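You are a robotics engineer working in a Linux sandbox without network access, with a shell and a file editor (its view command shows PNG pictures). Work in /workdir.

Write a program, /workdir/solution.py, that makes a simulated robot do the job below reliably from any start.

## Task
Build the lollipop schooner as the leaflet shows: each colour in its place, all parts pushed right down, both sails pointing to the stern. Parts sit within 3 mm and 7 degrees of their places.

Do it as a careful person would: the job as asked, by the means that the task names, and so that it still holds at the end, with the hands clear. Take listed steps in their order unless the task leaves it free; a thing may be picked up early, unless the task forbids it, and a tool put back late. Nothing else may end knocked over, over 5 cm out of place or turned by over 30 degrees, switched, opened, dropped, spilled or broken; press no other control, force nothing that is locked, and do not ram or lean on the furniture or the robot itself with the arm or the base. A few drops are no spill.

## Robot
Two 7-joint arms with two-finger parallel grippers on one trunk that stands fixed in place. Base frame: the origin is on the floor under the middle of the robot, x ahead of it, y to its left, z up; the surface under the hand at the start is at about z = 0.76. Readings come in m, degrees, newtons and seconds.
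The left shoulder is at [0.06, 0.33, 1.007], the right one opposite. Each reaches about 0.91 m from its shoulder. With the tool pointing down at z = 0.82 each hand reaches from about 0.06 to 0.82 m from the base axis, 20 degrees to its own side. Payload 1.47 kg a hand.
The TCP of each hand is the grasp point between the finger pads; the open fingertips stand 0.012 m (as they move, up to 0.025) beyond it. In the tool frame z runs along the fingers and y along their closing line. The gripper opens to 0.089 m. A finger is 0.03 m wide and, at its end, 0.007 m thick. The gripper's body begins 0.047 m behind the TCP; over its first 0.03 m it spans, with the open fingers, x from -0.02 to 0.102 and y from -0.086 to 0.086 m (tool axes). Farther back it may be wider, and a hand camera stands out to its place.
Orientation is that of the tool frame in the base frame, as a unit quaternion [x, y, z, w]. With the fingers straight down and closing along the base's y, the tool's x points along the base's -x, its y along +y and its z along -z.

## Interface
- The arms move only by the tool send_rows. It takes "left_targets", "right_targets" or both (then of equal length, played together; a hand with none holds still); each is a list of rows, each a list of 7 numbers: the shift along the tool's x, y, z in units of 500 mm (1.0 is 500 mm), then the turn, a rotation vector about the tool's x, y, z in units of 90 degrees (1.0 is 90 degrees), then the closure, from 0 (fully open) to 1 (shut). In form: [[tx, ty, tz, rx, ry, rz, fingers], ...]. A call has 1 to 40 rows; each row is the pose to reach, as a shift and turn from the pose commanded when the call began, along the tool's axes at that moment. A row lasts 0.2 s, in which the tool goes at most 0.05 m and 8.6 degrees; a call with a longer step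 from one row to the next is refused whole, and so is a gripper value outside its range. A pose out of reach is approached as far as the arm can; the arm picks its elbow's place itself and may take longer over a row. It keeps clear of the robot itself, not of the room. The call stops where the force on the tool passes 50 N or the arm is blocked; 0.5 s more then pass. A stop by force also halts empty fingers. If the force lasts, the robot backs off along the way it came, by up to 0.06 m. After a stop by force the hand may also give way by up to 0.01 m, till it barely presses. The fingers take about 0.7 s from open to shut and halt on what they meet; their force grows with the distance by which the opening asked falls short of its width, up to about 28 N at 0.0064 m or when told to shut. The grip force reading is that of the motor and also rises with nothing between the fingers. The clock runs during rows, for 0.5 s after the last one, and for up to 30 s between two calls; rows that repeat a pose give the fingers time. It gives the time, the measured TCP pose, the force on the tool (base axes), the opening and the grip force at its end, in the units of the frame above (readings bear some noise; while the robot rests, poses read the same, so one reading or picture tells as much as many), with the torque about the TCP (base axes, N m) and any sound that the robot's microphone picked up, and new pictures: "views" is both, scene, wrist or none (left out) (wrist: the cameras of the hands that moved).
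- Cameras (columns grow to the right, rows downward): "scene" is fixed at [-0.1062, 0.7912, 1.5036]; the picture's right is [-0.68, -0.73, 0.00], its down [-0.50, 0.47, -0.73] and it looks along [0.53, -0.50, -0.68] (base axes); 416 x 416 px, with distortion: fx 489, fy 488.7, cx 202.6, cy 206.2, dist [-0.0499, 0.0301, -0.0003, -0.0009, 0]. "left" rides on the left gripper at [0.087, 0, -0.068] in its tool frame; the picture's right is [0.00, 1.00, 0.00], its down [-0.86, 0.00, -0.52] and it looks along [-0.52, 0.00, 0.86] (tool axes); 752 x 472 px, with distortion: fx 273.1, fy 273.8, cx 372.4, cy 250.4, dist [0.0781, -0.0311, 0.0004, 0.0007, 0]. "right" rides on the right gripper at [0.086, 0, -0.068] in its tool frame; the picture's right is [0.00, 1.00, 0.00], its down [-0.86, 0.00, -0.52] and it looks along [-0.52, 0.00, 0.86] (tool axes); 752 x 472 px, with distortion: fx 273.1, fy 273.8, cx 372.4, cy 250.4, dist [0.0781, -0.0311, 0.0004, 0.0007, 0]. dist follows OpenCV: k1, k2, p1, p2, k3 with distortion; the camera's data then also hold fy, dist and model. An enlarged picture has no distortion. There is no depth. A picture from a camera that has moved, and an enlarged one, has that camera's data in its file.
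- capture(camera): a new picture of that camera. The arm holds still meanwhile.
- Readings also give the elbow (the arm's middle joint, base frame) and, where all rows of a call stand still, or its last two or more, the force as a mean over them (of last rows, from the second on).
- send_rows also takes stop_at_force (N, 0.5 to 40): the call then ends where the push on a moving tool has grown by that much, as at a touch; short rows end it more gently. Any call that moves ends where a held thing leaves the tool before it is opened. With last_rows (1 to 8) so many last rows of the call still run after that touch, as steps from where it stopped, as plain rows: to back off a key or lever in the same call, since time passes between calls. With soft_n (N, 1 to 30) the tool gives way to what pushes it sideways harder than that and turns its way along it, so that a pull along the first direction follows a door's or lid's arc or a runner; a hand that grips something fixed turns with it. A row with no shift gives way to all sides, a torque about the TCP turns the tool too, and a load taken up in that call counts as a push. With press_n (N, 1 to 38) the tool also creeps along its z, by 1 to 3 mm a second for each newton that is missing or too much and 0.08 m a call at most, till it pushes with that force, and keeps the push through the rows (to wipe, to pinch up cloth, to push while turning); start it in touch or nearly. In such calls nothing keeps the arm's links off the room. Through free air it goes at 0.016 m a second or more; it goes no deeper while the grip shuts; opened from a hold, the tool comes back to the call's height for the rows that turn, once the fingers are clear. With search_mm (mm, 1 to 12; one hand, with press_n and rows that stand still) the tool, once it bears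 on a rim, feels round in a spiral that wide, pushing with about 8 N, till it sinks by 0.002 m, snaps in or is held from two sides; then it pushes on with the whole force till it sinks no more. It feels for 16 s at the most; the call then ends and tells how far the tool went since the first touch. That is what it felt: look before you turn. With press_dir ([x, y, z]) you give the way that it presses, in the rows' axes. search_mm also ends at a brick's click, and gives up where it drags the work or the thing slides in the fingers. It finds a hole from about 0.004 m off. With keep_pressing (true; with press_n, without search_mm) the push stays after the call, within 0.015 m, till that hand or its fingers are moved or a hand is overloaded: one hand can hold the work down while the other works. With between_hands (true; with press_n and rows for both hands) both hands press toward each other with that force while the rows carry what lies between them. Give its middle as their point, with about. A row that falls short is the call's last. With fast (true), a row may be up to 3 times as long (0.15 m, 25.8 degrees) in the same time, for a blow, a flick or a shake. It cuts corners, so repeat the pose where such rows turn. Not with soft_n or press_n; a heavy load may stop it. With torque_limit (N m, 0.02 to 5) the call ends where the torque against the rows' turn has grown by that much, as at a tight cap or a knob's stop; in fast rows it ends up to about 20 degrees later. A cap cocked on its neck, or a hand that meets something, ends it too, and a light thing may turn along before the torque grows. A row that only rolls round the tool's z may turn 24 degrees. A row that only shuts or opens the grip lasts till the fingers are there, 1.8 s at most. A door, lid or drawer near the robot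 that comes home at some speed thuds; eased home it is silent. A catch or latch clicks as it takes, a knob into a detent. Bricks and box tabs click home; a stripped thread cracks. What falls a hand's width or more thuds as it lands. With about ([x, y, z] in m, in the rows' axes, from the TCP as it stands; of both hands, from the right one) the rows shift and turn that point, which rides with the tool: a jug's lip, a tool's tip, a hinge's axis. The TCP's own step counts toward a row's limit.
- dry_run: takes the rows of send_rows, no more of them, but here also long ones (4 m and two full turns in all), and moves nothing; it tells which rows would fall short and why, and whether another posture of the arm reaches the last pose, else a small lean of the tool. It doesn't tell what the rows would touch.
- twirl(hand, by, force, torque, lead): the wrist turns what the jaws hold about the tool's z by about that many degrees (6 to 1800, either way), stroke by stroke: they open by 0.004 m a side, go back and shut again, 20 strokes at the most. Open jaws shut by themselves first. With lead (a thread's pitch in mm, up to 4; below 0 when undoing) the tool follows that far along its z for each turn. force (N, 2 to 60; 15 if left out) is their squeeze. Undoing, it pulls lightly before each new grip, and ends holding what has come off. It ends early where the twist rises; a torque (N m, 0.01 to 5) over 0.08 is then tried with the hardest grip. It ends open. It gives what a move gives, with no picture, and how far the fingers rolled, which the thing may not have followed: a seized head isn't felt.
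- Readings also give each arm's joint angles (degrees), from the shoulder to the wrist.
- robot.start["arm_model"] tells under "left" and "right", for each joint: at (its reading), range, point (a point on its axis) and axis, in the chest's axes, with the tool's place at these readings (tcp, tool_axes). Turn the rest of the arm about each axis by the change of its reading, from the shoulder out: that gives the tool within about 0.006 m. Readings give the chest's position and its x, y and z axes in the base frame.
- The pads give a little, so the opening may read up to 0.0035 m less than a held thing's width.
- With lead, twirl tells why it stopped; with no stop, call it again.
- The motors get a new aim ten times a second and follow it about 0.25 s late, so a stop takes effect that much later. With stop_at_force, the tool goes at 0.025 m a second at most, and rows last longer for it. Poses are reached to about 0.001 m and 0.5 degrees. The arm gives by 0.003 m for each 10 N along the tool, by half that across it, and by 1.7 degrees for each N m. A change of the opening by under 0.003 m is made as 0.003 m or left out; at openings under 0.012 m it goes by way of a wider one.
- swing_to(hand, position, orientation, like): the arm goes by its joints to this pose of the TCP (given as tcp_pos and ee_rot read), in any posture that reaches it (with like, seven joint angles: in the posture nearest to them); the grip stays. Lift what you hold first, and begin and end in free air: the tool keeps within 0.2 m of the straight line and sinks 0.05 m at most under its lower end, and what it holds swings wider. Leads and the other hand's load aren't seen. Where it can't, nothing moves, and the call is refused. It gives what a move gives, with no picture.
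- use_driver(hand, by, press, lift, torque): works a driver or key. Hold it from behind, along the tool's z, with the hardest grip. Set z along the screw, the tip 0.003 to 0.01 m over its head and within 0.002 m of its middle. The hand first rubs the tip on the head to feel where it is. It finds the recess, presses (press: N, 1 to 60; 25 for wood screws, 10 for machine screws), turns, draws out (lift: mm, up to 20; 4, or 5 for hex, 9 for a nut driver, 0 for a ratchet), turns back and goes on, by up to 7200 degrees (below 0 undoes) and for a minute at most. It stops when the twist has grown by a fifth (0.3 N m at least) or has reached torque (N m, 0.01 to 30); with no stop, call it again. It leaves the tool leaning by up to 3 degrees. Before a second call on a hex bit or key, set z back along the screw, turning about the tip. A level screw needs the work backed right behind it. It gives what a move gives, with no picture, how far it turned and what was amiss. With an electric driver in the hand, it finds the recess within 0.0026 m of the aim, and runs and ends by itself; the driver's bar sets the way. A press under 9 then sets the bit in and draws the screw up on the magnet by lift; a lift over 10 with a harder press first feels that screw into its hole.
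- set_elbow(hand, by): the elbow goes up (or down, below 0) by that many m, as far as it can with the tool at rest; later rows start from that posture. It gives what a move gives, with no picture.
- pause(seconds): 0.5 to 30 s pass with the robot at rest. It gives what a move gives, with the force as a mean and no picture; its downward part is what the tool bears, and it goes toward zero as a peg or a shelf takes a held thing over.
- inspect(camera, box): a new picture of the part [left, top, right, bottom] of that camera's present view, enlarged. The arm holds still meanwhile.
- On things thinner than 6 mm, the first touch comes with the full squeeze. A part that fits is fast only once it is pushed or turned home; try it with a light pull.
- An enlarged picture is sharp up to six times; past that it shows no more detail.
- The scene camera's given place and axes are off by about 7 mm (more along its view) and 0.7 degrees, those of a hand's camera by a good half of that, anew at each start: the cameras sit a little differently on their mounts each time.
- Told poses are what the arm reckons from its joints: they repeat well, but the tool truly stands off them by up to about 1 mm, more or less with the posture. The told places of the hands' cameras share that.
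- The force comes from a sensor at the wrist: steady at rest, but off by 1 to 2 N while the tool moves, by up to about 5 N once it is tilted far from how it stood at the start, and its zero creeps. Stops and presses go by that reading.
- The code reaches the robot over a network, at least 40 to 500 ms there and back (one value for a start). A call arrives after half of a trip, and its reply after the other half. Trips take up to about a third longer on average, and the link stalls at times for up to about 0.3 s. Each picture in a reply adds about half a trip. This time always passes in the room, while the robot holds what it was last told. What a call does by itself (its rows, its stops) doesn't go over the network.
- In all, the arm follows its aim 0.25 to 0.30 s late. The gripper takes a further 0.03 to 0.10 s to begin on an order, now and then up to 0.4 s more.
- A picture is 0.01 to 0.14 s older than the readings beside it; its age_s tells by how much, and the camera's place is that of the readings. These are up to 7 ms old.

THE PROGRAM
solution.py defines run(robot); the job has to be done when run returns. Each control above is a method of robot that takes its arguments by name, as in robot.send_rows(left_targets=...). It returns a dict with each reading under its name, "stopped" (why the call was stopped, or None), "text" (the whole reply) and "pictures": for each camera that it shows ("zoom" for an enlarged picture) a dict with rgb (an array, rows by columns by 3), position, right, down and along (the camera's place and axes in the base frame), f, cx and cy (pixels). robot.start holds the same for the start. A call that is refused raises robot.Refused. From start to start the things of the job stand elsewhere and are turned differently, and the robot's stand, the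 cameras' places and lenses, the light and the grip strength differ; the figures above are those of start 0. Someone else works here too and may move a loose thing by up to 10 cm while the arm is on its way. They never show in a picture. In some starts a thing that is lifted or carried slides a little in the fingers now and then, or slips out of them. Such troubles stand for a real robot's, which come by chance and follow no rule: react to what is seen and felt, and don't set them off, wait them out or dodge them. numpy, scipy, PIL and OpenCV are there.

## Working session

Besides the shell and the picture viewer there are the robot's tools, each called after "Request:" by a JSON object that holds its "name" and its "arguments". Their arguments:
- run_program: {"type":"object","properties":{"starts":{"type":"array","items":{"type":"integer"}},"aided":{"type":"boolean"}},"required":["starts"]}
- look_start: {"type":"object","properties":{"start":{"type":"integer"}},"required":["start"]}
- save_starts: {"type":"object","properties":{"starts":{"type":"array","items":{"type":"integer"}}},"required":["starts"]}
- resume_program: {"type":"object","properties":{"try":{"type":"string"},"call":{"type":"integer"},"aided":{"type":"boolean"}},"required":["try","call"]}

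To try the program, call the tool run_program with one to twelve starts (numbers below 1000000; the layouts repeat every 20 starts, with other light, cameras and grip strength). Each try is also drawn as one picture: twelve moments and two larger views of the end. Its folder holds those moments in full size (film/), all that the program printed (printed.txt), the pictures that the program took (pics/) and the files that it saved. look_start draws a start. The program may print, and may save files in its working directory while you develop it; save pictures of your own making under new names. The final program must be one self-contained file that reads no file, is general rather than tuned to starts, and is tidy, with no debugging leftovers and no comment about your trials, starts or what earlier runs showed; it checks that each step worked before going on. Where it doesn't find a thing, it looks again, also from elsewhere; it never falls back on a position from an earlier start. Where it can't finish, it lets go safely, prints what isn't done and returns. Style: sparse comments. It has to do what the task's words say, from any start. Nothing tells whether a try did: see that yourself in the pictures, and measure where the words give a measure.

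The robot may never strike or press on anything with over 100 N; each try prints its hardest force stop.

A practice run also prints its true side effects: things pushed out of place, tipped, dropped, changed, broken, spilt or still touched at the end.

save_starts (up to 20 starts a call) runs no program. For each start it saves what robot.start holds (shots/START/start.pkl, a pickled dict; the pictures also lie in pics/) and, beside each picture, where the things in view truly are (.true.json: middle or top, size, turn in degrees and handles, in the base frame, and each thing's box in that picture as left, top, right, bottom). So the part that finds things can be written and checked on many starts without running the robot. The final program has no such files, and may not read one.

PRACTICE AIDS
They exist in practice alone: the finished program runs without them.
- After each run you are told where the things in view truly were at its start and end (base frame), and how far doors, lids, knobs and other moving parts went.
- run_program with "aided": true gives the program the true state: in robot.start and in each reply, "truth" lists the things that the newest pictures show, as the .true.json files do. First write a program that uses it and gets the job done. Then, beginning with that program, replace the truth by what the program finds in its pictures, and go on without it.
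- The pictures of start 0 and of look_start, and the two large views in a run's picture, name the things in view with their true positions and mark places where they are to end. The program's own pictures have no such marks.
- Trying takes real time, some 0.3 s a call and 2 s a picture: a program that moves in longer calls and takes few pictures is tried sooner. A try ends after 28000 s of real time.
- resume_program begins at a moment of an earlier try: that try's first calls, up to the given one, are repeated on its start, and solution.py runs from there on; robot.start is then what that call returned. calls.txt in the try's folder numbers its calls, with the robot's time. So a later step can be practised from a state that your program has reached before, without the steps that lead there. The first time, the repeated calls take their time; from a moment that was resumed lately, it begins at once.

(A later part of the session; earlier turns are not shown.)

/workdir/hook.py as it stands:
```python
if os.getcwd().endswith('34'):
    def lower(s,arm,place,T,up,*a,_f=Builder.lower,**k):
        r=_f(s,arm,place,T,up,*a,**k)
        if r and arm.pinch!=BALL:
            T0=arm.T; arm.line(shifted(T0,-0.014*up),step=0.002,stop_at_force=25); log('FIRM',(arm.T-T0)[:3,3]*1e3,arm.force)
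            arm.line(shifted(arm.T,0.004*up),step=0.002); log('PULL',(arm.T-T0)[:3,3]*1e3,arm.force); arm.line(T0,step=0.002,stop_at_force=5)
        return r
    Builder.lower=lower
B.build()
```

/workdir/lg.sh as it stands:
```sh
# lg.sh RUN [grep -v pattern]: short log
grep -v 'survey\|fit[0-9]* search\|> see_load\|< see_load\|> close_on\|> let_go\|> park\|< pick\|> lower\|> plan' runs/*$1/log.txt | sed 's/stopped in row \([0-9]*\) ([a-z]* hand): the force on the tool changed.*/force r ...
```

```bash
cd /workdir; bash lg.sh 022_start34 | sed -n '120,330p'
```

```text
 203 394 < verify None high 0.3 aside [0.2 0.2] 0.1deg
 203 394 < plan 0.144 left cost 0.1 w10 tilts [0, 0] at[ 0. 0. 125.7] 
 203 394 > pick mast left cost 0.1 w10 tilts [0, 0] at[ 0. 0. 125.7]
 208 403 fit36 look_again mast sup 0.84/195 moved[0.5 0.5 0.1] 0.1deg sw-0.10 err[0. 0.5 0.8] tilt 0/0
 210 408 < close_on True width 9.6
 212 414 > insert left foremast 
 215 416 fit37 see_load mast sup 0.76/244 moved[ 0.4 0.2 -0.2] 0.7deg sw-0.17 err[ 1. -0.2 0.6] tilt 0/0
 215 416 fit37 see_load hull sup 0.78/411 moved[1.1 0.2 0.5] 0.2deg sw0.03 err[0.3 0.4 1. ] tilt 0/0
 218 420 fit38 see_load mast sup 0.77/250 moved[ 0. -0.2 0.1] 1.7deg sw-0.19 err[0.5 0.2 0.5] tilt 0/1
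 218 420 fit38 see_load hull sup 0.77/401 moved[0.1 0.2 0.4] 0.1deg sw0.03 err[0.4 0.6 0.9] tilt 0/0
 219 423 STOP send_rows force row 10
 219 423 < lower True left [-0. 0.3 0.2] F[0.1 0.1 0.1] w9.6
 220 426 FIRM [ 2. -0.3 -3.5] [-3.9 0.3 18.9]
 221 428 PULL [ 1.1 -0.2 -3.9] [-1.7 0.3 10.6]
 222 429 < insert True 
 224 432 > verify left foremast
 226 432 fit39 verify mast sup 0.79/492 moved[ 0.3 -0.2 0.7] 1.0deg sw-0.21 err[0.5 0.4 1.1] tilt 0/0
 226 432 fit39 verify hull sup 0.83/381 moved[-0.4 0. 0.5] 0.1deg sw0.10 err[-0. 0.7 1. ] tilt 0/0
 226 432 < verify None high 0.7 aside [-0.7 -0.2] 0.3deg
 226 432 < plan 1.93 right cost 1.9 w26 tilts [10, 75] at[19.8 -0. 2.2] 
 226 432 < plan 3.52 right cost 3.5 w26 tilts [10, 80] at[ 13.8 -10. 8.4] 
 226 432 > pick red lollipop right cost 1.9 w26 tilts [10, 75] at[19.8 -0. 2.2]
 232 448 fit40 look_again red lollipop sup 0.83/258 moved[ 0.4 -0.8 0.8] 1.0deg sw0.32 err[-0.4 -1.1 0.7] tilt 79/80
 234 453 < close_on True width 25.5
 236 461 > recover 
 238 468 > set_down right
 241 476 STOP send_rows force row 13
 243 479 > locate red lollipop
 243 479 > look_over [453.9 -93.7 785. ] 0.125 0
 253 498 fit41 look_over lollipop board sup 0.86/1040 moved[ 0. 0. -0.7] 0.1deg sw-0.42 err[-0.3 -0.1 0.5] tilt 0/0
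 253 498 fit42 look_over teal lollipop sup 0.80/314 moved[-0.2 0.8 -0.2] 1.6deg sw0.29 err[ 0.2 0.2 -1.2] tilt 4/3
 253 498 fit43 look_over teal lollipop sup 0.78/171 moved[-0. -1.3 -1.4] 2.6deg sw-0.03 err[-0.2 -1.1 -0.9] tilt 82/80
 253 498 < plan 3.38 right cost 3.4 w26 tilts [10, 80] at[ 13.8 -10. 8.4] 
 253 498 < plan 1.91 right cost 1.9 w26 tilts [21, 60] at[17.4 -0. 3.1] 
 253 498 > pick red lollipop right cost 1.9 w26 tilts [21, 60] at[17.4 -0. 3.1]
 257 512 fit45 look_again red lollipop sup 0.00/0 moved[0. 0. 0.] 0.0deg sw0.00 err[-0.6 -0.8 -0. ] tilt 80/80
 259 517 < close_on True width 25.5
 261 525 > recover 
 263 532 > set_down right
 265 538 STOP send_rows force row 13
 267 541 > locate red lollipop
 267 541 > look_over [454.1 -82.2 785. ] 0.125 0
 277 559 fit46 look_over lollipop board sup 0.85/1040 moved[ 0.1 -0.2 -0.3] 0.1deg sw-0.22 err[-0.2 -0.2 0.3] tilt 0/0
 277 559 fit47 look_over teal lollipop sup 0.80/282 moved[ 0.3 -1.1 -0. ] 1.7deg sw0.32 err[ 0.5 -0.8 -1.3] tilt 3/3
 277 559 fit48 look_over teal lollipop sup 0.77/152 moved[ 0.4 0.4 -0.1] 2.0deg sw-0.02 err[ 0.2 -0.8 -1. ] tilt 80/80
 277 559 < plan 3.35 right cost 3.3 w26 tilts [10, 80] at[ 13.8 -10. 8.4] 
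 277 559 < plan 1.91 right cost 1.9 w26 tilts [8, 75] at[17.6 -0. -1.5] 
 277 559 > pick red lollipop right cost 1.9 w26 tilts [8, 75] at[17.6 -0. -1.5]
 281 570 fit50 look_again red lollipop sup 0.74/260 moved[-0.5 -0.1 -0.2] 1.1deg sw0.14 err[-1. -0.4 -0.1] tilt 80/80
 283 576 < close_on True width 25.5
 285 582 > recover 
 287 589 > set_down right
 292 600 STOP send_rows force row 13
 294 603 > locate red lollipop
 294 603 > look_over [460.4 -82.1 785. ] 0.125 0
 304 622 fit51 look_over lollipop board sup 0.87/1040 moved[-0.3 0. -0.3] 0.1deg sw-0.05 err[-0.5 -0.2 -0.1] tilt 0/0
 304 622 fit52 look_over teal lollipop sup 0.82/224 moved[-0.2 -0.2 -0.3] 1.0deg sw0.24 err[ 0.3 -1.1 -1.6] tilt 3/3
 304 622 fit53 look_over teal lollipop sup 0.80/473 moved[-0.8 0.7 0.5] 0.9deg sw0.19 err[-0.5 -0. -0.5] tilt 79/80
 304 622 < plan 3.28 right cost 3.3 w26 tilts [10, 80] at[ 13.8 -10. 8.4] 
 304 622 < plan 1.51 right cost 1.5 w26 tilts [37, 45] at[20.3 -0. 7.5] 
 304 622 > pick red lollipop right cost 1.5 w26 tilts [37, 45] at[20.3 -0. 7.5]
 307 635 fit55 look_again red lollipop sup 0.80/146 moved[0.1 1.7 0.3] 1.5deg sw0.09 err[0. 0.3 0.4] tilt 79/80
 309 640 < close_on True width 25.5
 314 651 > insert right aft port lollipop 
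 321 660 fit56 see_load red lollipop sup 0.69/289 moved[-0.6 0.2 -1.7] 1.7deg sw0.05 err[-0. -0.6 -0.5] tilt 2/1
 321 660 fit56 see_load hull sup 0.77/218 moved[ 0.8 -1.3 0.5] 0.2deg sw-0.03 err[ 0.7 -0.7 1. ] tilt 0/0
 324 662 fit57 see_load red lollipop sup 0.72/303 moved[-0.1 -0.1 0. ] 0.3deg sw0.07 err[ 0.1 0.2 -0.2] tilt 0/1
 324 662 fit57 see_load hull sup 0.78/205 moved[-0.2 0.4 0.5] 0.0deg sw-0.03 err[ 0.5 -0.2 1. ] tilt 0/0
 325 666 < lower True left [ 0. 0. -2.] F[-0.3 0.5 1.6] w25.5
 325 666 < insert True 
 327 669 > verify right aft port lollipop
 329 669 fit58 verify red lollipop sup 0.77/389 moved[ 0.3 1.3 -0.8] 2.9deg sw0.21 err[ 0.3 -0.1 -0.2] tilt 2/3
 329 669 fit58 verify hull sup 0.76/245 moved[-0.1 -0.1 0.7] 0.1deg sw-0.02 err[ 0.4 -0.4 1.2] tilt 0/0
 329 669 < verify None high -1.0 aside [ 2.5 -0.1] 2.3deg
 329 669 < plan 0.586 right cost 0.6 w26 tilts [13, 15] at[ 5.1 -0. 19. ] 
 329 669 < plan 3.16 right cost 3.2 w26 tilts [10, 71] at[ 12.5 -13.5 11.3] 
 329 669 > pick teal lollipop right cost 0.6 w26 tilts [13, 15] at[ 5.1 -0. 19. ]
 331 681 REFUSED swing_to it found no way there; nothing moved
 333 682 REFUSED swing_to it found no way there; nothing moved
 335 684 REFUSED swing_to it found no way there; nothing moved
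 337 685 REFUSED swing_to it found no way there; nothing moved
 337 685 TROUBLE the left arm found no way
 337 685 < plan 0.472 right cost 0.5 w26 tilts [13, 15] at[10.9 -0. 17.4] 
 337 685 < plan 3.13 right cost 3.1 w26 tilts [10, 71] at[ 12.5 -13.5 11.3] 
 337 685 > pick teal lollipop right cost 0.5 w26 tilts [13, 15] at[10.9 -0. 17.4]
 340 698 fit59 look_again teal lollipop sup 0.81/222 moved[-0.2 -0.2 0.7] 1.4deg sw0.28 err[ 0.1 -1.3 -0.9] tilt 1/3
 342 703 < close_on True width 24.7
 346 712 > insert right fore port lollipop 
 349 714 fit60 see_load teal lollipop sup 0.77/492 moved[-1.5 0.5 0.2] 2.3deg sw0.04 err[-0.9 1.1 -0.4] tilt 2/1
 349 714 fit60 see_load hull sup 0.81/391 moved[-1.4 1.3 0.2] 0.1deg sw0.13 err[-1. 0.9 0.7] tilt 0/0
 352 717 fit61 see_load teal lollipop sup 0.75/494 moved[0. 0. 0.1] 0.7deg sw0.03 err[-0.9 1.1 -0.7] tilt 1/1
 352 717 fit61 see_load hull sup 0.80/360 moved[-0. 0.3 0.1] 0.1deg sw0.16 err[-1.1 1.2 0.6] tilt 0/0
 353 720 STOP send_rows force row 10
 353 720 < lower True left [-0.4 -0.1 -0.9] F[0.4 0.6 0.8] w24.7
 353 720 < insert True 
 355 724 > verify right fore port lollipop
 357 724 fit62 verify teal lollipop sup 0.76/448 moved[0.1 0. 0. ] 0.5deg sw0.20 err[-1.1 0.9 0.1] tilt 0/0
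 357 724 fit62 verify hull sup 0.80/319 moved[-0.5 -0.5 1. ] 0.1deg sw0.10 err[-1.6 0.8 1.5] tilt 0/0
 357 724 < verify None high -0.9 aside [-0.2 0.8] 0.2deg
 357 724 < plan 4.05 right cost 4.1 w26 tilts [25, 56] at[ 12.4 -11.9 10. ] 
 357 724 > pick teal lollipop right cost 4.1 w26 tilts [25, 56] at[ 12.4 -11.9 10. ]
 362 734 fit63 look_again teal lollipop sup 0.77/250 moved[0.9 0.8 0.5] 1.0deg sw0.04 err[0.4 0.8 0. ] tilt 79/80
 364 739 < close_on True width 25.2
 370 752 > insert right aft starboard lollipop 
 373 756 fit64 see_load teal lollipop sup 0.66/421 moved[ 1.5 0.1 -1.3] 2.5deg sw0.18 err[ 1.1 0.9 -0.9] tilt 2/2
 373 756 fit64 see_load hull sup 0.74/357 moved[ 3. -0.1 0.5] 0.2deg sw0.13 err[1.4 0.6 1. ] tilt 0/0
 377 760 fit65 see_load teal lollipop sup 0.66/427 moved[ 0.2 -0. 0. ] 0.4deg sw0.18 err[ 1.4 0.3 -0.4] tilt 0/1
 377 760 fit65 see_load hull sup 0.73/360 moved[0. 0. 0.5] 0.2deg sw0.15 err[1.5 0.7 1. ] tilt 0/0
 378 764 < lower True left [-0. -0. -2.] F[ 0.2 -0.1 0.2] w25.2
 378 764 < insert True 
 380 768 > verify right aft starboard lollipop
 382 768 fit66 verify teal lollipop sup 0.70/437 moved[ 1.4 -0.2 -0.9] 3.9deg sw0.16 err[ 2.8 -1.1 -0.4] tilt 3/3
 382 768 fit66 verify hull sup 0.75/305 moved[ 0.7 -1.5 0.4] 0.3deg sw0.18 err[ 2.3 -0.9 0.9] tilt 0/0
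 382 768 < verify None high -0.8 aside [-0.5 2.9] 3.0deg
 382 768 < plan 4.69 right cost 0.9 w4 tilts [16] at[ 11.9 0. -57.7] 
 382 768 > pick red lollipop right cost 0.9 w4 tilts [16] at[ 11.9 0. -57.7]
 386 782 fit67 look_again red lollipop sup 0.80/197 moved[ 0.9 0.1 -0.3] 0.9deg sw0.18 err[0.8 0.6 0.9] tilt 91/90
 388 787 < close_on True width 3.6
 389 790 > pass_on right fore starboard lollipop
 400 810 fit68 see_load red lollipop sup 0.53/287 moved[ 0.4 -0.7 -2.4] 2.9deg sw0.15 err[-0.1 -1.1 -2.5] tilt 55/53
 402 816 < close_on True width 25.5
 404 820 < pass_on left 
 406 828 > recover 
 408 834 > set_down left
 415 850 STOP send_rows force row 13
 417 853 > locate red lollipop
 417 853 > look_over [ 520.3 -264.7 785. ] 0.125 0
 429 880 fit69 look_over lollipop board sup 0.80/907 moved[-0.3 0.6 -0. ] 0.2deg sw-0.21 err[-0.8 0.3 -0.1] tilt 0/0
 429 880 < look_over None 
 429 880 < locate None 
 429 880 < plan 3.95 left cost 4.0 w26 tilts [51, 30] at[17.6 -0. 12.5] 
 429 880 > pick red lollipop left cost 4.0 w26 tilts [51, 30] at[17.6 -0. 12.5]
 435 896 fit71 look_again red lollipop sup 0.79/260 moved[-0.8 0.4 -0.3] 0.6deg sw0.18 err[ 0.2 -0.1 -1. ] tilt 81/81
 437 900 < close_on True width 25.5
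 445 916 > insert left fore starboard lollipop 
 449 921 fit72 see_load red lollipop sup 0.75/435 moved[0.3 1.2 0.5] 1.0deg sw0.01 err[0.1 0.3 0.8] tilt 0/0
 449 921 fit72 see_load hull sup 0.69/348 moved[-2.6 2.9 0.6] 0.2deg sw0.30 err[-0.2 2. 1.1] tilt 0/0
 452 924 fit73 see_load red lollipop sup 0.72/453 moved[0.9 0.9 0.1] 0.4deg sw-0.02 err[0.5 0.5 0.2] tilt 0/0
 452 924 fit73 see_load hull sup 0.77/348 moved[ 0.6 -0.3 0.7] 0.3deg sw0.44 err[0.4 1.7 1.2] tilt 0/0
 453 928 STOP send_rows force row 10
 453 928 < lower True left [-0.4 -0.2 -0.4] F[ 0.2 0.5 -0.1] w25.2
 453 928 < insert True 
 455 931 > verify left fore starboard lollipop
 457 931 fit74 verify red lollipop sup 0.68/446 moved[ 1.5 -0.5 0.3] 6.8deg sw-0.03 err[0.5 1.3 0.9] tilt 3/4
 457 931 fit74 verify hull sup 0.79/283 moved[0.1 0.1 1. ] 0.1deg sw0.56 err[0.6 1.8 1.5] tilt 0/0
 457 931 < verify None high -0.1 aside [2.5 1.4] 3.0deg
 457 931 < plan 0.568 left cost 0.6 w3 tilts [16, 15] at[-39.6 0. 40.4] 
 457 931 > pick white sail left cost 0.6 w3 tilts [16, 15] at[-39.6 0. 40.4]
 460 938 fit75 look_again white sail sup 0.75/139 moved[ 0.5 -0.2 -0. ] 0.4deg sw0.03 err[-0.1 -0.5 1.2] tilt 2/1
 462 943 < close_on True width 3.1
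 469 958 > insert left mainsail 
 473 963 fit76 see_load white sail sup 0.45/307 moved[0.1 1.6 1. ] 0.9deg sw-0.06 err[0.6 1.5 2. ] tilt 0/0
 473 963 fit76 see_load mast sup 0.84/216 moved[-1.3 -0.9 -0.1] 0.2deg sw-0.05 err[0.1 0.4 1.1] tilt 0/0
 477 970 fit77 see_load white sail sup 0.50/260 moved[-0.1 2.4 0.3] 1.2deg sw0.08 err[0.5 2.4 1.3] tilt 1/0
 477 970 fit77 see_load mast sup 0.84/133 moved[ 0.1 -0.2 -0.3] 0.2deg sw0.01 err[0.2 0.3 0.9] tilt 0/0
 481 976 fit78 see_load white sail sup 0.43/305 moved[0.2 1.7 0.9] 0.9deg sw-0.02 err[0.8 1.7 1.9] tilt 0/0
 481 976 fit78 see_load mast sup 0.85/220 moved[-0. 0.2 -0.1] 0.3deg sw-0.04 err[0.2 0.5 0.8] tilt 0/0
 481 976 TROUBLE the white sail is not to be seen in the hand
 481 976 > recover 
 483 982 > set_down left
 489 996 STOP send_rows force row 13
 491 999 > locate white sail
 491 999 > look_over [445.8 -45.7 785. ] 0.125 0
 504 1022 fit79 look_over lollipop board sup 0.85/1040 moved[ 0.4 -0.6 0.5] 0.1deg sw-0.27 err[-0.4 -0.2 0.4] tilt 0/0
 504 1022 < plan 5.83 right cost 2.3 w50 tilts [5] at[ 9. 20.4 25. ] 
 504 1022 > pick white sail right cost 2.3 w50 tilts [5] at[ 9. 20.4 25. ]
 507 1030 fit81 look_again white sail sup 0.74/260 moved[ 0.7 1.1 -0.5] 1.7deg sw-0.33 err[ 2.2 1.8 -1. ] tilt 89/90
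 509 1035 < close_on True width 49.9
 510 1039 > pass_on right mainsail
 521 1057 fit82 see_load white sail sup 0.65/385 moved[ 1. -0.9 -0.1] 2.0deg sw0.06 err[-0.3 0.7 1.9] tilt 29/29
 523 1062 < close_on True width 2.9
 525 1066 < pass_on left 
 531 1078 > insert left mainsail 
 535 1082 fit83 see_load white sail sup 0.57/382 moved[-0.2 0.3 -0.5] 0.5deg sw0.02 err[ 0.2 -0.7 1.1] tilt 0/0
 535 1082 fit83 see_load mast sup 0.82/106 moved[-0.2 -2. 0. ] 0.6deg sw0.01 err[ 0. -1.5 0.8] tilt 1/0
 538 1086 fit84 see_load white sail sup 0.60/353 moved[ 0.4 -0. -0.3] 0.8deg sw-0.03 err[ 0.6 -1. 0.8] tilt 1/1
 538 1086 fit84 see_load mast sup 0.83/125 moved[-0.2 -0.3 -0.1] 0.3deg sw0.01 err[-0.2 -1.8 0.7] tilt 1/0
 539 1094 STOP send_rows force row 34
 540 1095 < lower True left [-0.2 -1. 0.5] F[-1.7 -0.5 5.5] w2.9
 541 1098 FIRM [ 2.1 -4. -4.1] [-3.5 -3.1 23. ]
 542 1100 PULL [ 1.6 -2.7 -3.7] [-1. -3.1 13.9]
 543 1101 STOP send_rows force row 4
 543 1101 < insert True 
 545 1105 > verify left mainsail
 548 1107 fit85 verify white sail sup 0.71/331 moved[ 0.6 -1.9 1.1] 2.3deg sw-0.10 err[-0.6 -0.5 2.4] tilt 3/3
 548 1107 fit85 verify mast sup 0.70/115 moved[ 0.7 -1.1 0.6] 1.2deg sw-0.03 err[-0.5 -0.9 1.3] tilt 2/2
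 548 1107 < verify None high 2.2 aside [0.6 0.2] 1.2deg
 548 1107 < plan 0.87 left cost 0.9 w3 tilts [1, 0] at[-40. 0. 46.3] 
 548 1107 > pick red sail left cost 0.9 w3 tilts [1, 0] at[-40. 0. 46.3]
 553 1118 fit86 look_again red sail sup 0.71/141 moved[ 1.2 -0. -0.2] 0.7deg sw-0.08 err[ 0.6 -0.3 1.2] tilt 2/1
 554 1121 STOP send_rows force row 13
 555 1123 < close_on True width 2.9
 560 1134 > insert left foresail 
 563 1136 fit87 see_load red sail sup 0.67/344 moved[0.5 0.8 1.5] 1.2deg sw-0.24 err[-0.2 -0.1 2.2] tilt 1/1
 563 1136 fit87 see_load mast sup 0.78/159 moved[-1.5 -1.7 -0.7] 0.4deg sw-0.03 err[ 0.1 -1.1 1. ] tilt 0/0
 566 1139 fit88 see_load red sail sup 0.70/343 moved[ 0. -0.4 -0.7] 0.3deg sw-0.20 err[0.1 0.5 1. ] tilt 0/0
 566 1139 fit88 see_load mast sup 0.81/136 moved[-0.4 -0.5 -0.4] 0.8deg sw-0.23 err[-0.3 -1.6 0.6] tilt 1/0
 567 1148 STOP send_rows force row 34
 568 1149 < lower True left [ 0.1 -0.2 2.2] F[-0.6 0.1 6.4] w3.1
 569 1151 STOP send_rows force row 8
 569 1151 FIRM [ 2.9 -1.2 -1.2] [-2.6 -0.6 2.3]
 570 1153 PULL [ 2.9 -1.2 2.8] [-2. -0.5 -0.7]
 571 1155 < insert True 
 573 1158 > verify left foresail
 576 1160 fit89 verify red sail sup 0.77/310 moved[ 0.9 -1.1 2.2] 1.0deg sw-0.17 err[-0.7 0.5 2.7] tilt 1/2
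 576 1160 fit89 verify mast sup 0.73/211 moved[ 0.7 -0.5 0.5] 1.4deg sw-0.08 err[-0.6 -0.1 1.2] tilt 1/1
 576 1160 < verify None high 2.1 aside [-0.2 -0.4] 0.6deg
 576 1160 < plan 1.57 left cost 1.6 w14 tilts [2, 2] at[ 0. 0. 29.8] 
 576 1160 > pick blue pennant left cost 1.6 w14 tilts [2, 2] at[ 0. 0. 29.8]
 583 1173 fit90 look_again blue pennant sup 0.71/121 moved[ 0. -0.1 -0.2] 0.6deg sw0.07 err[-0.3 0.1 -0.3] tilt 1/0
 585 1178 < close_on True width 14.0
```

```bash
cd /workdir; bash lg.sh 022_start34 | sed -n '330,440p' | cut -c1-140; cat runs/022_start34/printed.txt | head -50 | cut -c1-120
```

```text
 585 1178 < close_on True width 14.0
 590 1190 > insert left main pennant 
 596 1198 fit91 see_load blue pennant sup 0.70/172 moved[-0. 0.9 0.5] 3.1deg sw0.12 err[ 0.4 1.3 -0.4] tilt 4/3
 596 1198 fit91 see_load mast sup 0.78/235 moved[ 0.4 0.3 -0.3] 0.4deg sw-0.18 err[-0.1 -0.6 1. ] tilt 2/2
 599 1202 fit92 see_load blue pennant sup 0.77/187 moved[ 0.1 -0.1 0.1] 1.2deg sw0.06 err[ 0.6 0.9 -0.3] tilt 2/2
 599 1202 fit92 see_load mast sup 0.77/190 moved[-0.1 0.2 -0.3] 0.3deg sw-0.20 err[-0.2 -0.4 0.7] tilt 2/2
 600 1205 < lower True left [-0.1 0.3 -0.7] F[-0.4 0.4 3. ] w14.0
 601 1208 FIRM [ 1.8 -0.1 -7.3] [-0.3 0. 14.6]
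 602 1209 PULL [ 0.8 -0.3 -7.1] [-0.3 0.1 7.5]
 603 1211 < insert True 
 605 1214 > verify left main pennant
 607 1214 fit93 verify blue pennant sup 0.83/357 moved[-0.2 0.6 -0.5] 3.5deg sw-0.02 err[0.9 0.5 1.1] tilt 5/5
 607 1214 fit93 verify mast sup 0.77/153 moved[-0.1 0.3 -0. ] 0.4deg sw-0.21 err[-0.3 -0.1 0.7] tilt 1/2
 607 1214 < verify None high 0.5 aside [ 0.4 -0.1] 3.9deg
 607 1214 < plan 1.99 left cost 2.0 w2 tilts [0, 1] at[-29. 0. 29.2] 
 607 1214 > pick yellow pennant left cost 2.0 w2 tilts [0, 1] at[-29. 0. 29.2]
 617 1231 fit94 look_again yellow pennant sup 0.72/121 moved[-0.3 -0.6 -0.1] 0.3deg sw-0.04 err[-1.6 -0.7 -0.3] tilt 0/0
 619 1237 < close_on True width 2.3
 622 1244 > insert left fore pennant 
 626 1249 fit95 see_load yellow pennant sup 0.81/114 moved[ 0.7 -1.2 1.3] 1.1deg sw-0.18 err[0.5 0.1 0.4] tilt 1/1
 626 1249 fit95 see_load mast sup 0.77/176 moved[ 0.4 0.3 -0.3] 0.2deg sw-0.02 err[-0.1 0.2 0.9] tilt 1/1
 629 1252 fit96 see_load yellow pennant sup 0.81/118 moved[-0.5 -0.2 0.2] 1.2deg sw-0.14 err[-0.4 -0.2 0.4] tilt 1/1
 629 1252 fit96 see_load mast sup 0.79/149 moved[ 0.1 -0.1 -0.3] 0.1deg sw-0.01 err[-0.1 0.1 0.5] tilt 1/1
 630 1255 STOP send_rows force row 8
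 630 1255 < lower True left [0.3 0.4 0.4] F[-0.3 0.1 0.4] w2.3
 631 1258 FIRM [ 2.9 -0.9 -3.6] [-0.4 -0.5 16.8]
 632 1260 PULL [ 1.8 -0.6 -3.4] [-0.3 -0.6 11.8]
 633 1261 < insert True 
 635 1265 > verify left fore pennant
 637 1265 fit97 verify yellow pennant sup 0.77/328 moved[-0.3 0. -1.2] 4.0deg sw-0.19 err[-0.1 0.6 0.5] tilt 5/5
 637 1265 fit97 verify mast sup 0.73/138 moved[-0.3 0.1 0. ] 0.2deg sw0.02 err[-0.4 0.2 0.5] tilt 1/1
 637 1265 < verify None high -0.1 aside [ 0.7 -0.1] 4.0deg
 637 1265 > check_all 
 647 1282 fit98 check_all hull sup 0.84/620 moved[-1.1 -1. 0.4] 0.0deg sw0.27 err[-0.4 -0.2 0.9] tilt 0/0
 647 1282 fit99 check_all rudder sup 0.75/250 moved[ 0.2 -0.9 0.5] 0.5deg sw-0.22 err[-0.8 0.4 0.9] tilt 0/0
 647 1282 fit100 check_all cabin sup 0.68/176 moved[ 0.1 -1.1 -0.5] 1.3deg sw-0.13 err[-0.1 -0.2 0.9] tilt 1/0
 647 1282 fit101 check_all lifebuoy sup 0.78/201 moved[-0. -0.1 -0. ] 0.2deg sw0.02 err[-0.7 -0.1 0.6] tilt 0/0
 647 1282 fit102 check_all mast sup 0.78/118 moved[0.7 1.5 0.4] 1.3deg sw-0.18 err[-0.8 0.3 0.5] tilt 1/2
 647 1282 fit103 check_all mast sup 0.76/86 moved[1.4 0.5 0.5] 0.7deg sw-0.06 err[-0.2 -0.3 0.5] tilt 2/1
 647 1282 fit104 check_all red lollipop sup 0.80/105 moved[-0.4 -0.3 -0. ] 1.4deg sw0.17 err[-1.1 0.8 -0.5] tilt 3/3
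 647 1282 fit105 check_all teal lollipop sup 0.82/84 moved[-0.8 -0.5 0.3] 1.0deg sw0.13 err[-0.6 -0.5 -0.1] tilt 1/0
 647 1282 fit106 check_all teal lollipop sup 0.84/158 moved[ 0.6 -0.2 -0.3] 0.7deg sw0.21 err[-0.5 0.4 -0.6] tilt 3/3
 647 1282 fit107 check_all red lollipop sup 0.73/151 moved[ 0.1 0.4 -1.5] 2.0deg sw-0.33 err[-0.5 0.7 -1.1] tilt 5/4
 647 1282 fit108 check_all white sail sup 0.82/841 moved[1.1 2. 0.5] 0.2deg sw-0.08 err[0.2 0.5 2.3] tilt 3/3
 647 1282 fit109 check_all red sail sup 0.81/646 moved[1.2 0.8 0.2] 1.0deg sw-0.12 err[0.3 0.3 2.4] tilt 2/2
 647 1282 fit110 check_all blue pennant sup 0.85/264 moved[0.8 1. 0.1] 1.6deg sw-0.13 err[0.4 0.4 0.7] tilt 5/5
 647 1282 fit111 check_all yellow pennant sup 0.81/274 moved[1.2 0.3 0.9] 0.9deg sw-0.11 err[-0.3 -0.1 0.8] tilt 4/5
 647 1282 > verify left aft starboard lollipop
 653 1294 fit112 verify teal lollipop sup 0.80/328 moved[ 0.9 1. -0.5] 3.1deg sw0.16 err[-0.7 0.1 -0.1] tilt 3/3
 653 1294 fit112 verify hull sup 0.71/171 moved[ 0.4 -0.3 0.4] 0.1deg sw-0.08 err[-0. -0.5 0.9] tilt 0/0
 653 1294 < verify None high -0.5 aside [-0.2 2.6] 2.9deg
 655 1301 > verify left fore starboard lollipop
 657 1301 fit113 verify red lollipop sup 0.68/465 moved[2.2 0.4 0.1] 2.7deg sw-0.07 err[0.6 1.1 0.5] tilt 3/4
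 657 1301 fit113 verify hull sup 0.67/318 moved[0.8 1.1 1.2] 0.2deg sw0.44 err[0.7 0.7 1.7] tilt 0/0
 657 1301 < verify None high -0.5 aside [2.6 0.7] 2.4deg
 657 1301 > verify left mainsail
 661 1305 fit114 verify white sail sup 0.69/375 moved[-1.3 -1.6 1.4] 1.6deg sw-0.21 err[0.4 0.7 2.7] tilt 3/3
 661 1305 fit114 verify mast sup 0.79/100 moved[ 0.8 -3.1 -0.3] 2.3deg sw-0.39 err[ 1.4 -1.8 0.9] tilt 3/2
 665 1311 fit115 verify white sail sup 0.67/357 moved[-3.7 0.6 3.1] 1.8deg sw-0.21 err[-0.6 -0.8 2.6] tilt 3/3
 665 1311 fit115 verify mast sup 0.58/59 moved[-0.9 -1.4 -0.1] 0.6deg sw-0.00 err[ 0.5 -3.2 0.9] tilt 4/2
 665 1311 TROUBLE the mainsail does not sit right
 665 1311 > adjust white sail mainsail
 677 1332 fit116 look_again white sail sup 0.76/115 moved[1.4 1.1 0. ] 1.8deg sw0.05 err[0.8 0.2 2.6] tilt 1/3
 679 1337 < close_on True width 2.9
 680 1339 STOP send_rows force row 2
 681 1340 < lower False left [-0.1 0.8 2.6] F[-2. -1.9 4.6] w2.9
 683 1344 > verify left mainsail
 686 1349 REFUSED swing_to it found no way there; nothing moved
 688 1350 REFUSED swing_to it found no way there; nothing moved
 690 1352 REFUSED swing_to it found no way there; nothing moved
 691 1352 REFUSED swing_to it found no way there; nothing moved
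 691 1352 TROUBLE the right arm found no way
 691 1352 > check_all 
 702 1370 fit117 check_all hull sup 0.84/544 moved[-1.1 -1. 0.5] 0.0deg sw0.26 err[-0.3 -0.3 1. ] tilt 0/0
 702 1370 fit118 check_all rudder sup 0.78/227 moved[ 0. -0. 0.2] 0.4deg sw-0.21 err[-0.6 0.3 1.2] tilt 0/0
 702 1370 fit119 check_all cabin sup 0.73/304 moved[ 0.1 -0.1 0.9] 0.4deg sw-0.17 err[ 0.2 -0.4 1.9] tilt 1/0
 702 1370 fit120 check_all lifebuoy sup 0.79/193 moved[0.2 0. 0.6] 0.5deg sw0.03 err[-0.3 -0.2 1.3] tilt 0/0
 702 1370 fit121 check_all mast sup 0.51/145 moved[-1.9 1.2 -0.4] 2.8deg sw0.17 err[-2.7 -3.1 -0.1] tilt 4/2
 702 1370 fit122 check_all mast sup 0.81/186 moved[-0.1 -0. 1.2] 1.0deg sw0.09 err[-0.2 -0.4 1.8] tilt 1/1
 702 1370 fit123 check_all red lollipop sup 0.77/113 moved[ 0.4 -0.3 1.1] 0.8deg sw0.19 err[-0.5 -0.7 0.7] tilt 3/3
 702 1370 fit124 check_all teal lollipop sup 0.73/114 moved[-0.2 0.5 0. ] 0.7deg sw0.02 err[-0.7 -0.2 0. ] tilt 1/0
 702 1370 fit125 check_all teal lollipop sup 0.83/211 moved[0.4 0.1 0.1] 0.7deg sw0.26 err[-0.5 0.3 0.2] tilt 3/3
 702 1370 fit126 check_all red lollipop sup 0.75/172 moved[ 1. 0.6 -0.4] 0.9deg sw-0.43 err[ 0.5 0.7 -0.3] tilt 3/4
 702 1370 fit127 check_all red sail sup 0.82/797 moved[-0.1 -0. 0. ] 0.2deg sw-0.23 err[0.3 0.1 2.5] tilt 2/2
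 702 1370 fit128 check_all blue pennant sup 0.82/224 moved[1.2 0.1 0.1] 0.6deg sw-0.10 err[-0.2 0.5 1. ] tilt 6/6
 702 1370 fit129 check_all yellow pennant sup 0.85/339 moved[-0.2 0. 0.2] 1.7deg sw-0.16 err[-0.4 -0.2 1.1] tilt 6/5
 702 1370 fit130 check_all white sail sup 0.82/925 moved[0.8 4.6 4.1] 1.0deg sw-0.11 err[0.5 0.6 2.6] tilt 3/3
 705 1379 > verify left fore starboard lollipop
 708 1381 fit131 verify red lollipop sup 0.61/414 moved[1.9 0. 0.5] 3.8deg sw0.05 err[-0. 0.8 1.1] tilt 4/4
 708 1381 fit131 verify hull sup 0.71/253 moved[0.5 0.9 0.9] 0.1deg sw0.46 err[0.2 0.6 1.4] tilt 0/0
 712 1388 fit132 verify red lollipop sup 0.69/478 moved[ 1.6 -0.8 -0.4] 3.2deg sw-0.08 err[0.3 1. 0.5] tilt 3/4
 712 1388 fit132 verify hull sup 0.70/344 moved[ 0.2 -0.2 0.9] 0.1deg sw0.68 err[0.4 0.4 1.4] tilt 0/0
 712 1388 < verify None high -0.4 aside [2.5 0.8] 2.6deg
 714 1392 > verify left main pennant
 717 1394 fit133 verify blue pennant sup 0.44/327 moved[ 1.3 -1.8 -4.3] 4.1deg sw0.24 err[-3.6 -7. -3.8] tilt 7/6
 717 1394 fit133 verify mast sup 0.44/187 moved[2.7 4.7 0.5] 3.1deg sw-0.17 err[0.9 2.4 0.7] tilt 1/2
 721 1400 fit134 verify blue pennant sup 0.81/356 moved[-0.5 -1.7 0. ] 5.1deg sw-0.20 err[-0.2 1.9 1.8] tilt 6/6
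 721 1400 fit134 verify mast sup 0.76/157 moved[-0.3 -0.5 -0. ] 0.7deg sw-0.21 err[0.6 1.9 0.7] tilt 2/2
 721 1400 < verify None high 1.6 aside [0.4 0.3] 4.7deg
 721 1400 > verify left mainsail
 724 1404 fit135 verify white sail sup 0.72/520 moved[-0.7 -1.3 2.9] 1.0deg sw-0.21 err[0.1 1.5 3.3] tilt 3/3
 724 1404 fit135 verify mast sup 0.74/215 moved[0.2 0.7 0.7] 2.2deg sw-0.28 err[0.8 2.6 1.3] tilt 1/2
 729 1413 fit136 verify white sail sup 0.75/520 moved[-1.4 -3.2 0.4] 3.1deg sw-0.07 err[-0. 1.1 2.9] tilt 3/3
 729 1413 fit136 verify mast sup 0.79/162 moved[-0.8 -2.5 -0.3] 1.8deg sw-0.11 err[0. 0.1 1. ] tilt 1/2
 729 1413 TROUBLE the mainsail does not sit right
 729 1413 > adjust white sail mainsail
 737 1427 fit137 look_again white sail sup 0.76/123 moved[ 0.8 0. -0.3] 1.7deg sw0.10 err[0.8 1.1 2.6] tilt 1/3
 739 1432 < close_on True width 3.1
 740 1433 STOP send_rows force row 2
 741 1434 < lower True left [ 0.6 -0.2 0.9] F[-2.2 -1.2 4.5] w3.1
 742 1437 FIRM [ 1.8 -3.4 -5. ] [-4.4 -3.1 22.6]
Trouble: the rudder does not go on.
Trouble: the left arm found no way.
Trouble: the right arm found no way.
Trouble: no clear way for the right arm.
Trouble: no clear way for the right arm.
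Trouble: no clear way for the right arm.
Trouble: the left arm found no way.
Trouble: no clear way for the left arm.
Trouble: the white sail is not to be seen in the hand.
Trouble: the mainsail does not sit right.
Trouble: the right arm found no way.
Trouble: the mainsail does not sit right.
Trouble: the right arm found no way.
Trouble: the mainsail does not sit right.
Trouble: no way to hold the white sail for its place.
Trouble: no way to hold the white sail for its place.
Trouble: no way to hold the white sail for its place.
Trouble: no way to hold the white sail for its place.
Trouble: no way to hold the white sail for its place.
Trouble: no way to hold the white sail for its place.
Trouble: no way to hold the white sail for its place.
Trouble: no way to hold the white sail for its place.
Trouble: no way to hold the white sail for its place.
Trouble: no way to hold the white sail for its place.
Trouble: the white sail cannot be passed to the other hand.
Trouble: no way to hold the white sail for its place.
Trouble: the right arm found no way.
Trouble: no way to hold the white sail for its place.
Trouble: no way to hold the white sail for its place.
Trouble: no way to hold the white sail for its place.
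Trouble: no way to hold the white sail for its place.
Not done: mainsail.
calls 3083 time 5532 real 6203 cpu 593
```

```bash
cd /workdir; rm hook.py; sed -n 1,150p src/c_shapes.py | cut -c1-200
```

```text
# ---------------------------------------------------------------- shapes (millimetres)

ANY, RED, TEAL, YELLOW, BLUE, WHITE, BROWN, WOOD, NAVY, DARK, CLOTH = range(11)


def bounds(points):
    middle = (points.min(0) + points.max(0)) / 2
    return middle, points.max(0) - middle, norm(points - middle, axis=1).max()


def outside(points, solid):
    """Distance from the solid's bounding box."""
    excess = np.maximum(np.abs(points - solid.middle) - solid.half, 0)
    return np.sqrt(np.einsum('ij,ij->i', excess, excess))


class Piece:
    """A convex solid of one colour. The edges of a rough piece are not used for fitting."""

    def __init__(self, points, colour, rough=False):
        points = np.array(points, float) * MM
        self.hull = hull = ConvexHull(points)
        self.colour, self.rough = colour, rough
        self.corners = points[hull.vertices]
        self.planes = np.unique(hull.equations.round(7), axis=0)
        self.middle, self.half, self.radius = bounds(self.corners)

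    def depth(self, points):
        return (points @ self.planes[:, :3].T + self.planes[:, 3]).max(1)

    def edges(self, spacing):
        """Rows of point, tangent and the normals of the two faces that meet there."""
        hull, rows = self.hull, []
        for i, (face, neighbours) in enumerate(zip(hull.simplices, hull.neighbors)):
            for k, j in enumerate(neighbours):
                n0, n1 = hull.equations[i, :3], hull.equations[j, :3]
                if i < j and n0 @ n1 < 0.99999:
                    a, b = hull.points[np.delete(face, k)]
                    n = int(norm(b - a) / spacing) + 1
                    t = (np.arange(n)[:, None] + 0.5) / n
                    rows.append(np.hstack([a + t * (b - a), np.tile(np.r_[unit(b - a), n0, n1], (n, 1))]))
        return np.vstack(rows)

    def skin(self, spacing, rng):
        """Rows of point and normal, about `spacing` apart."""
        tri = self.hull.points[self.hull.simplices]
        area = np.cumsum(norm(np.cross(tri[:, 1] - tri[:, 0], tri[:, 2] - tri[:, 0]), axis=1) / 2)
        k = np.searchsorted(area, np.arange(rng.random() * spacing ** 2, area[-1], spacing ** 2))
        return np.hstack([(rng.dirichlet([1, 1, 1], len(k))[..., None] * tri[k]).sum(1), self.hull.equations[k, :3]])


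def thin_out(points, cell):
    return np.unique(np.floor(points / cell).astype(int), axis=0, return_index=True)[1]


class Shape:
    def __init__(self, pieces, grain=2.0, round_=False):
        self.pieces, self.grain, self.round = pieces, grain * MM, round_
        self.corners = np.vstack([p.corners for p in pieces])
        self.middle, self.half, self.radius = bounds(self.corners)

    def edges(self):
        return np.vstack([p.edges(min(self.grain, 4 * MM) / 2) for p in self.pieces if not p.rough])

    def skin(self):
        """Rows of point, normal and colour on the outer surface."""
        rng, rows = np.random.default_rng(0), []
        for piece in self.pieces:
            s = piece.skin(self.grain, rng)
            for other in self.pieces:
                if other is not piece and len(s):
                    s = s[other.depth(s[:, :3] + 2e-5 * s[:, 3:]) > 0]
            rows.append(np.column_stack([s, np.full(len(s), piece.colour)]))
        return np.vstack(rows)

    def cloud(self):
        spacing = max(2.5 * MM, self.grain / 3)
        points = np.vstack([self.corners] + [p.edges(spacing)[:, :3] for p in self.pieces])
        return points[thin_out(points, spacing)]

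    def distance(self, points, limit):
        """A lower bound, between 0 and `limit`, of each point's distance."""
        flat = points.reshape(-1, 3)
        result = np.full(len(flat), float(limit))
        near = np.flatnonzero(outside(flat, self) < limit)
        flat = flat[near]
        for piece in self.pieces if len(near) else []:
            d = outside(flat, piece)
            k = np.flatnonzero(d < limit)
            if len(k):
                result[near[k]] = np.minimum(result[near[k]], np.maximum(d[k], piece.depth(flat[k])))
        return result.reshape(points.shape[:-1])

    def cast(self, origin, rays, far, colour):
        """Shortens the rays (`far`) that hit this shape and notes the colour; returns which they are."""
        def passing(index, middle, radius):
            along = rays[index] @ (middle - origin)
            return index[(np.sum((middle - origin) ** 2) - along ** 2 < radius ** 2) & (along - radius < far[index])]

        hits = np.zeros(len(rays), bool)
        near = passing(np.arange(len(rays)), self.middle, self.radius)
        for piece in self.pieces if len(near) else []:
            k = passing(near, piece.middle, piece.radius)
            if len(k):
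                slope = rays[k] @ piece.planes[:, :3].T + 1e-12
                t = -(piece.planes[:, :3] @ origin + piece.planes[:, 3]) / slope
                enter, leave = np.where(slope < 0, t, -9).max(1), np.where(slope > 0, t, 9).min(1)
                ok = (enter < leave) & (enter > 0.005) & (enter < far[k])
                far[k[ok]], colour[k[ok]], hits[k[ok]] = enter[ok], piece.colour, True
        return hits


def lathe(profile, x=0, y=0, sides=24):
    a = np.arange(sides) * 2 * np.pi / sides
    grow = 2 / (1 + np.cos(np.pi / sides))
    return [(x + grow * r * np.cos(t), y + grow * r * np.sin(t), z) for r, z in profile for t in a]


def rod(r, z0, z1, x=0, y=0, sides=24):
    return lathe([(r, z0), (r, z1)], x, y, sides)


def plate(outline, half):
    return [(x, y, z) for x, z in outline for y in (-half, half)]


def bevelled(xs, ys, zs, r):
    inner = [(a + r, b - r) for a, b in (xs, ys, zs)]
    return box(xs, inner[1], inner[2]) + box(inner[0], ys, inner[2]) + box(inner[0], inner[1], zs)


def hole(r, x, y, z):
    return Piece(rod(r, z - 0.3, z + 0.04, x, y, 20), DARK)


# The hull's frame: origin on the deck at the main mast's hole, x to the bow.
DECK = 50
HOLES = [(-110, 0, 3.9), (0, 0, 4.9), (102, 0, 4.9), (22, 33, 2.4), (22, -33, 2.4), (70, 33, 2.4), (70, -33, 2.4)]


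def hull_shape():
    outline = [(-124, 34), (-86, 44), (-26, 50), (34, 50), (84, 45), (124, 32.5), (174, 2)]

    def ring(z, k=1.0, j=1.0):
        return [(25 + j * (x - 25), s * k * y, z) for x, y in outline for s in (-1, 1)]
```

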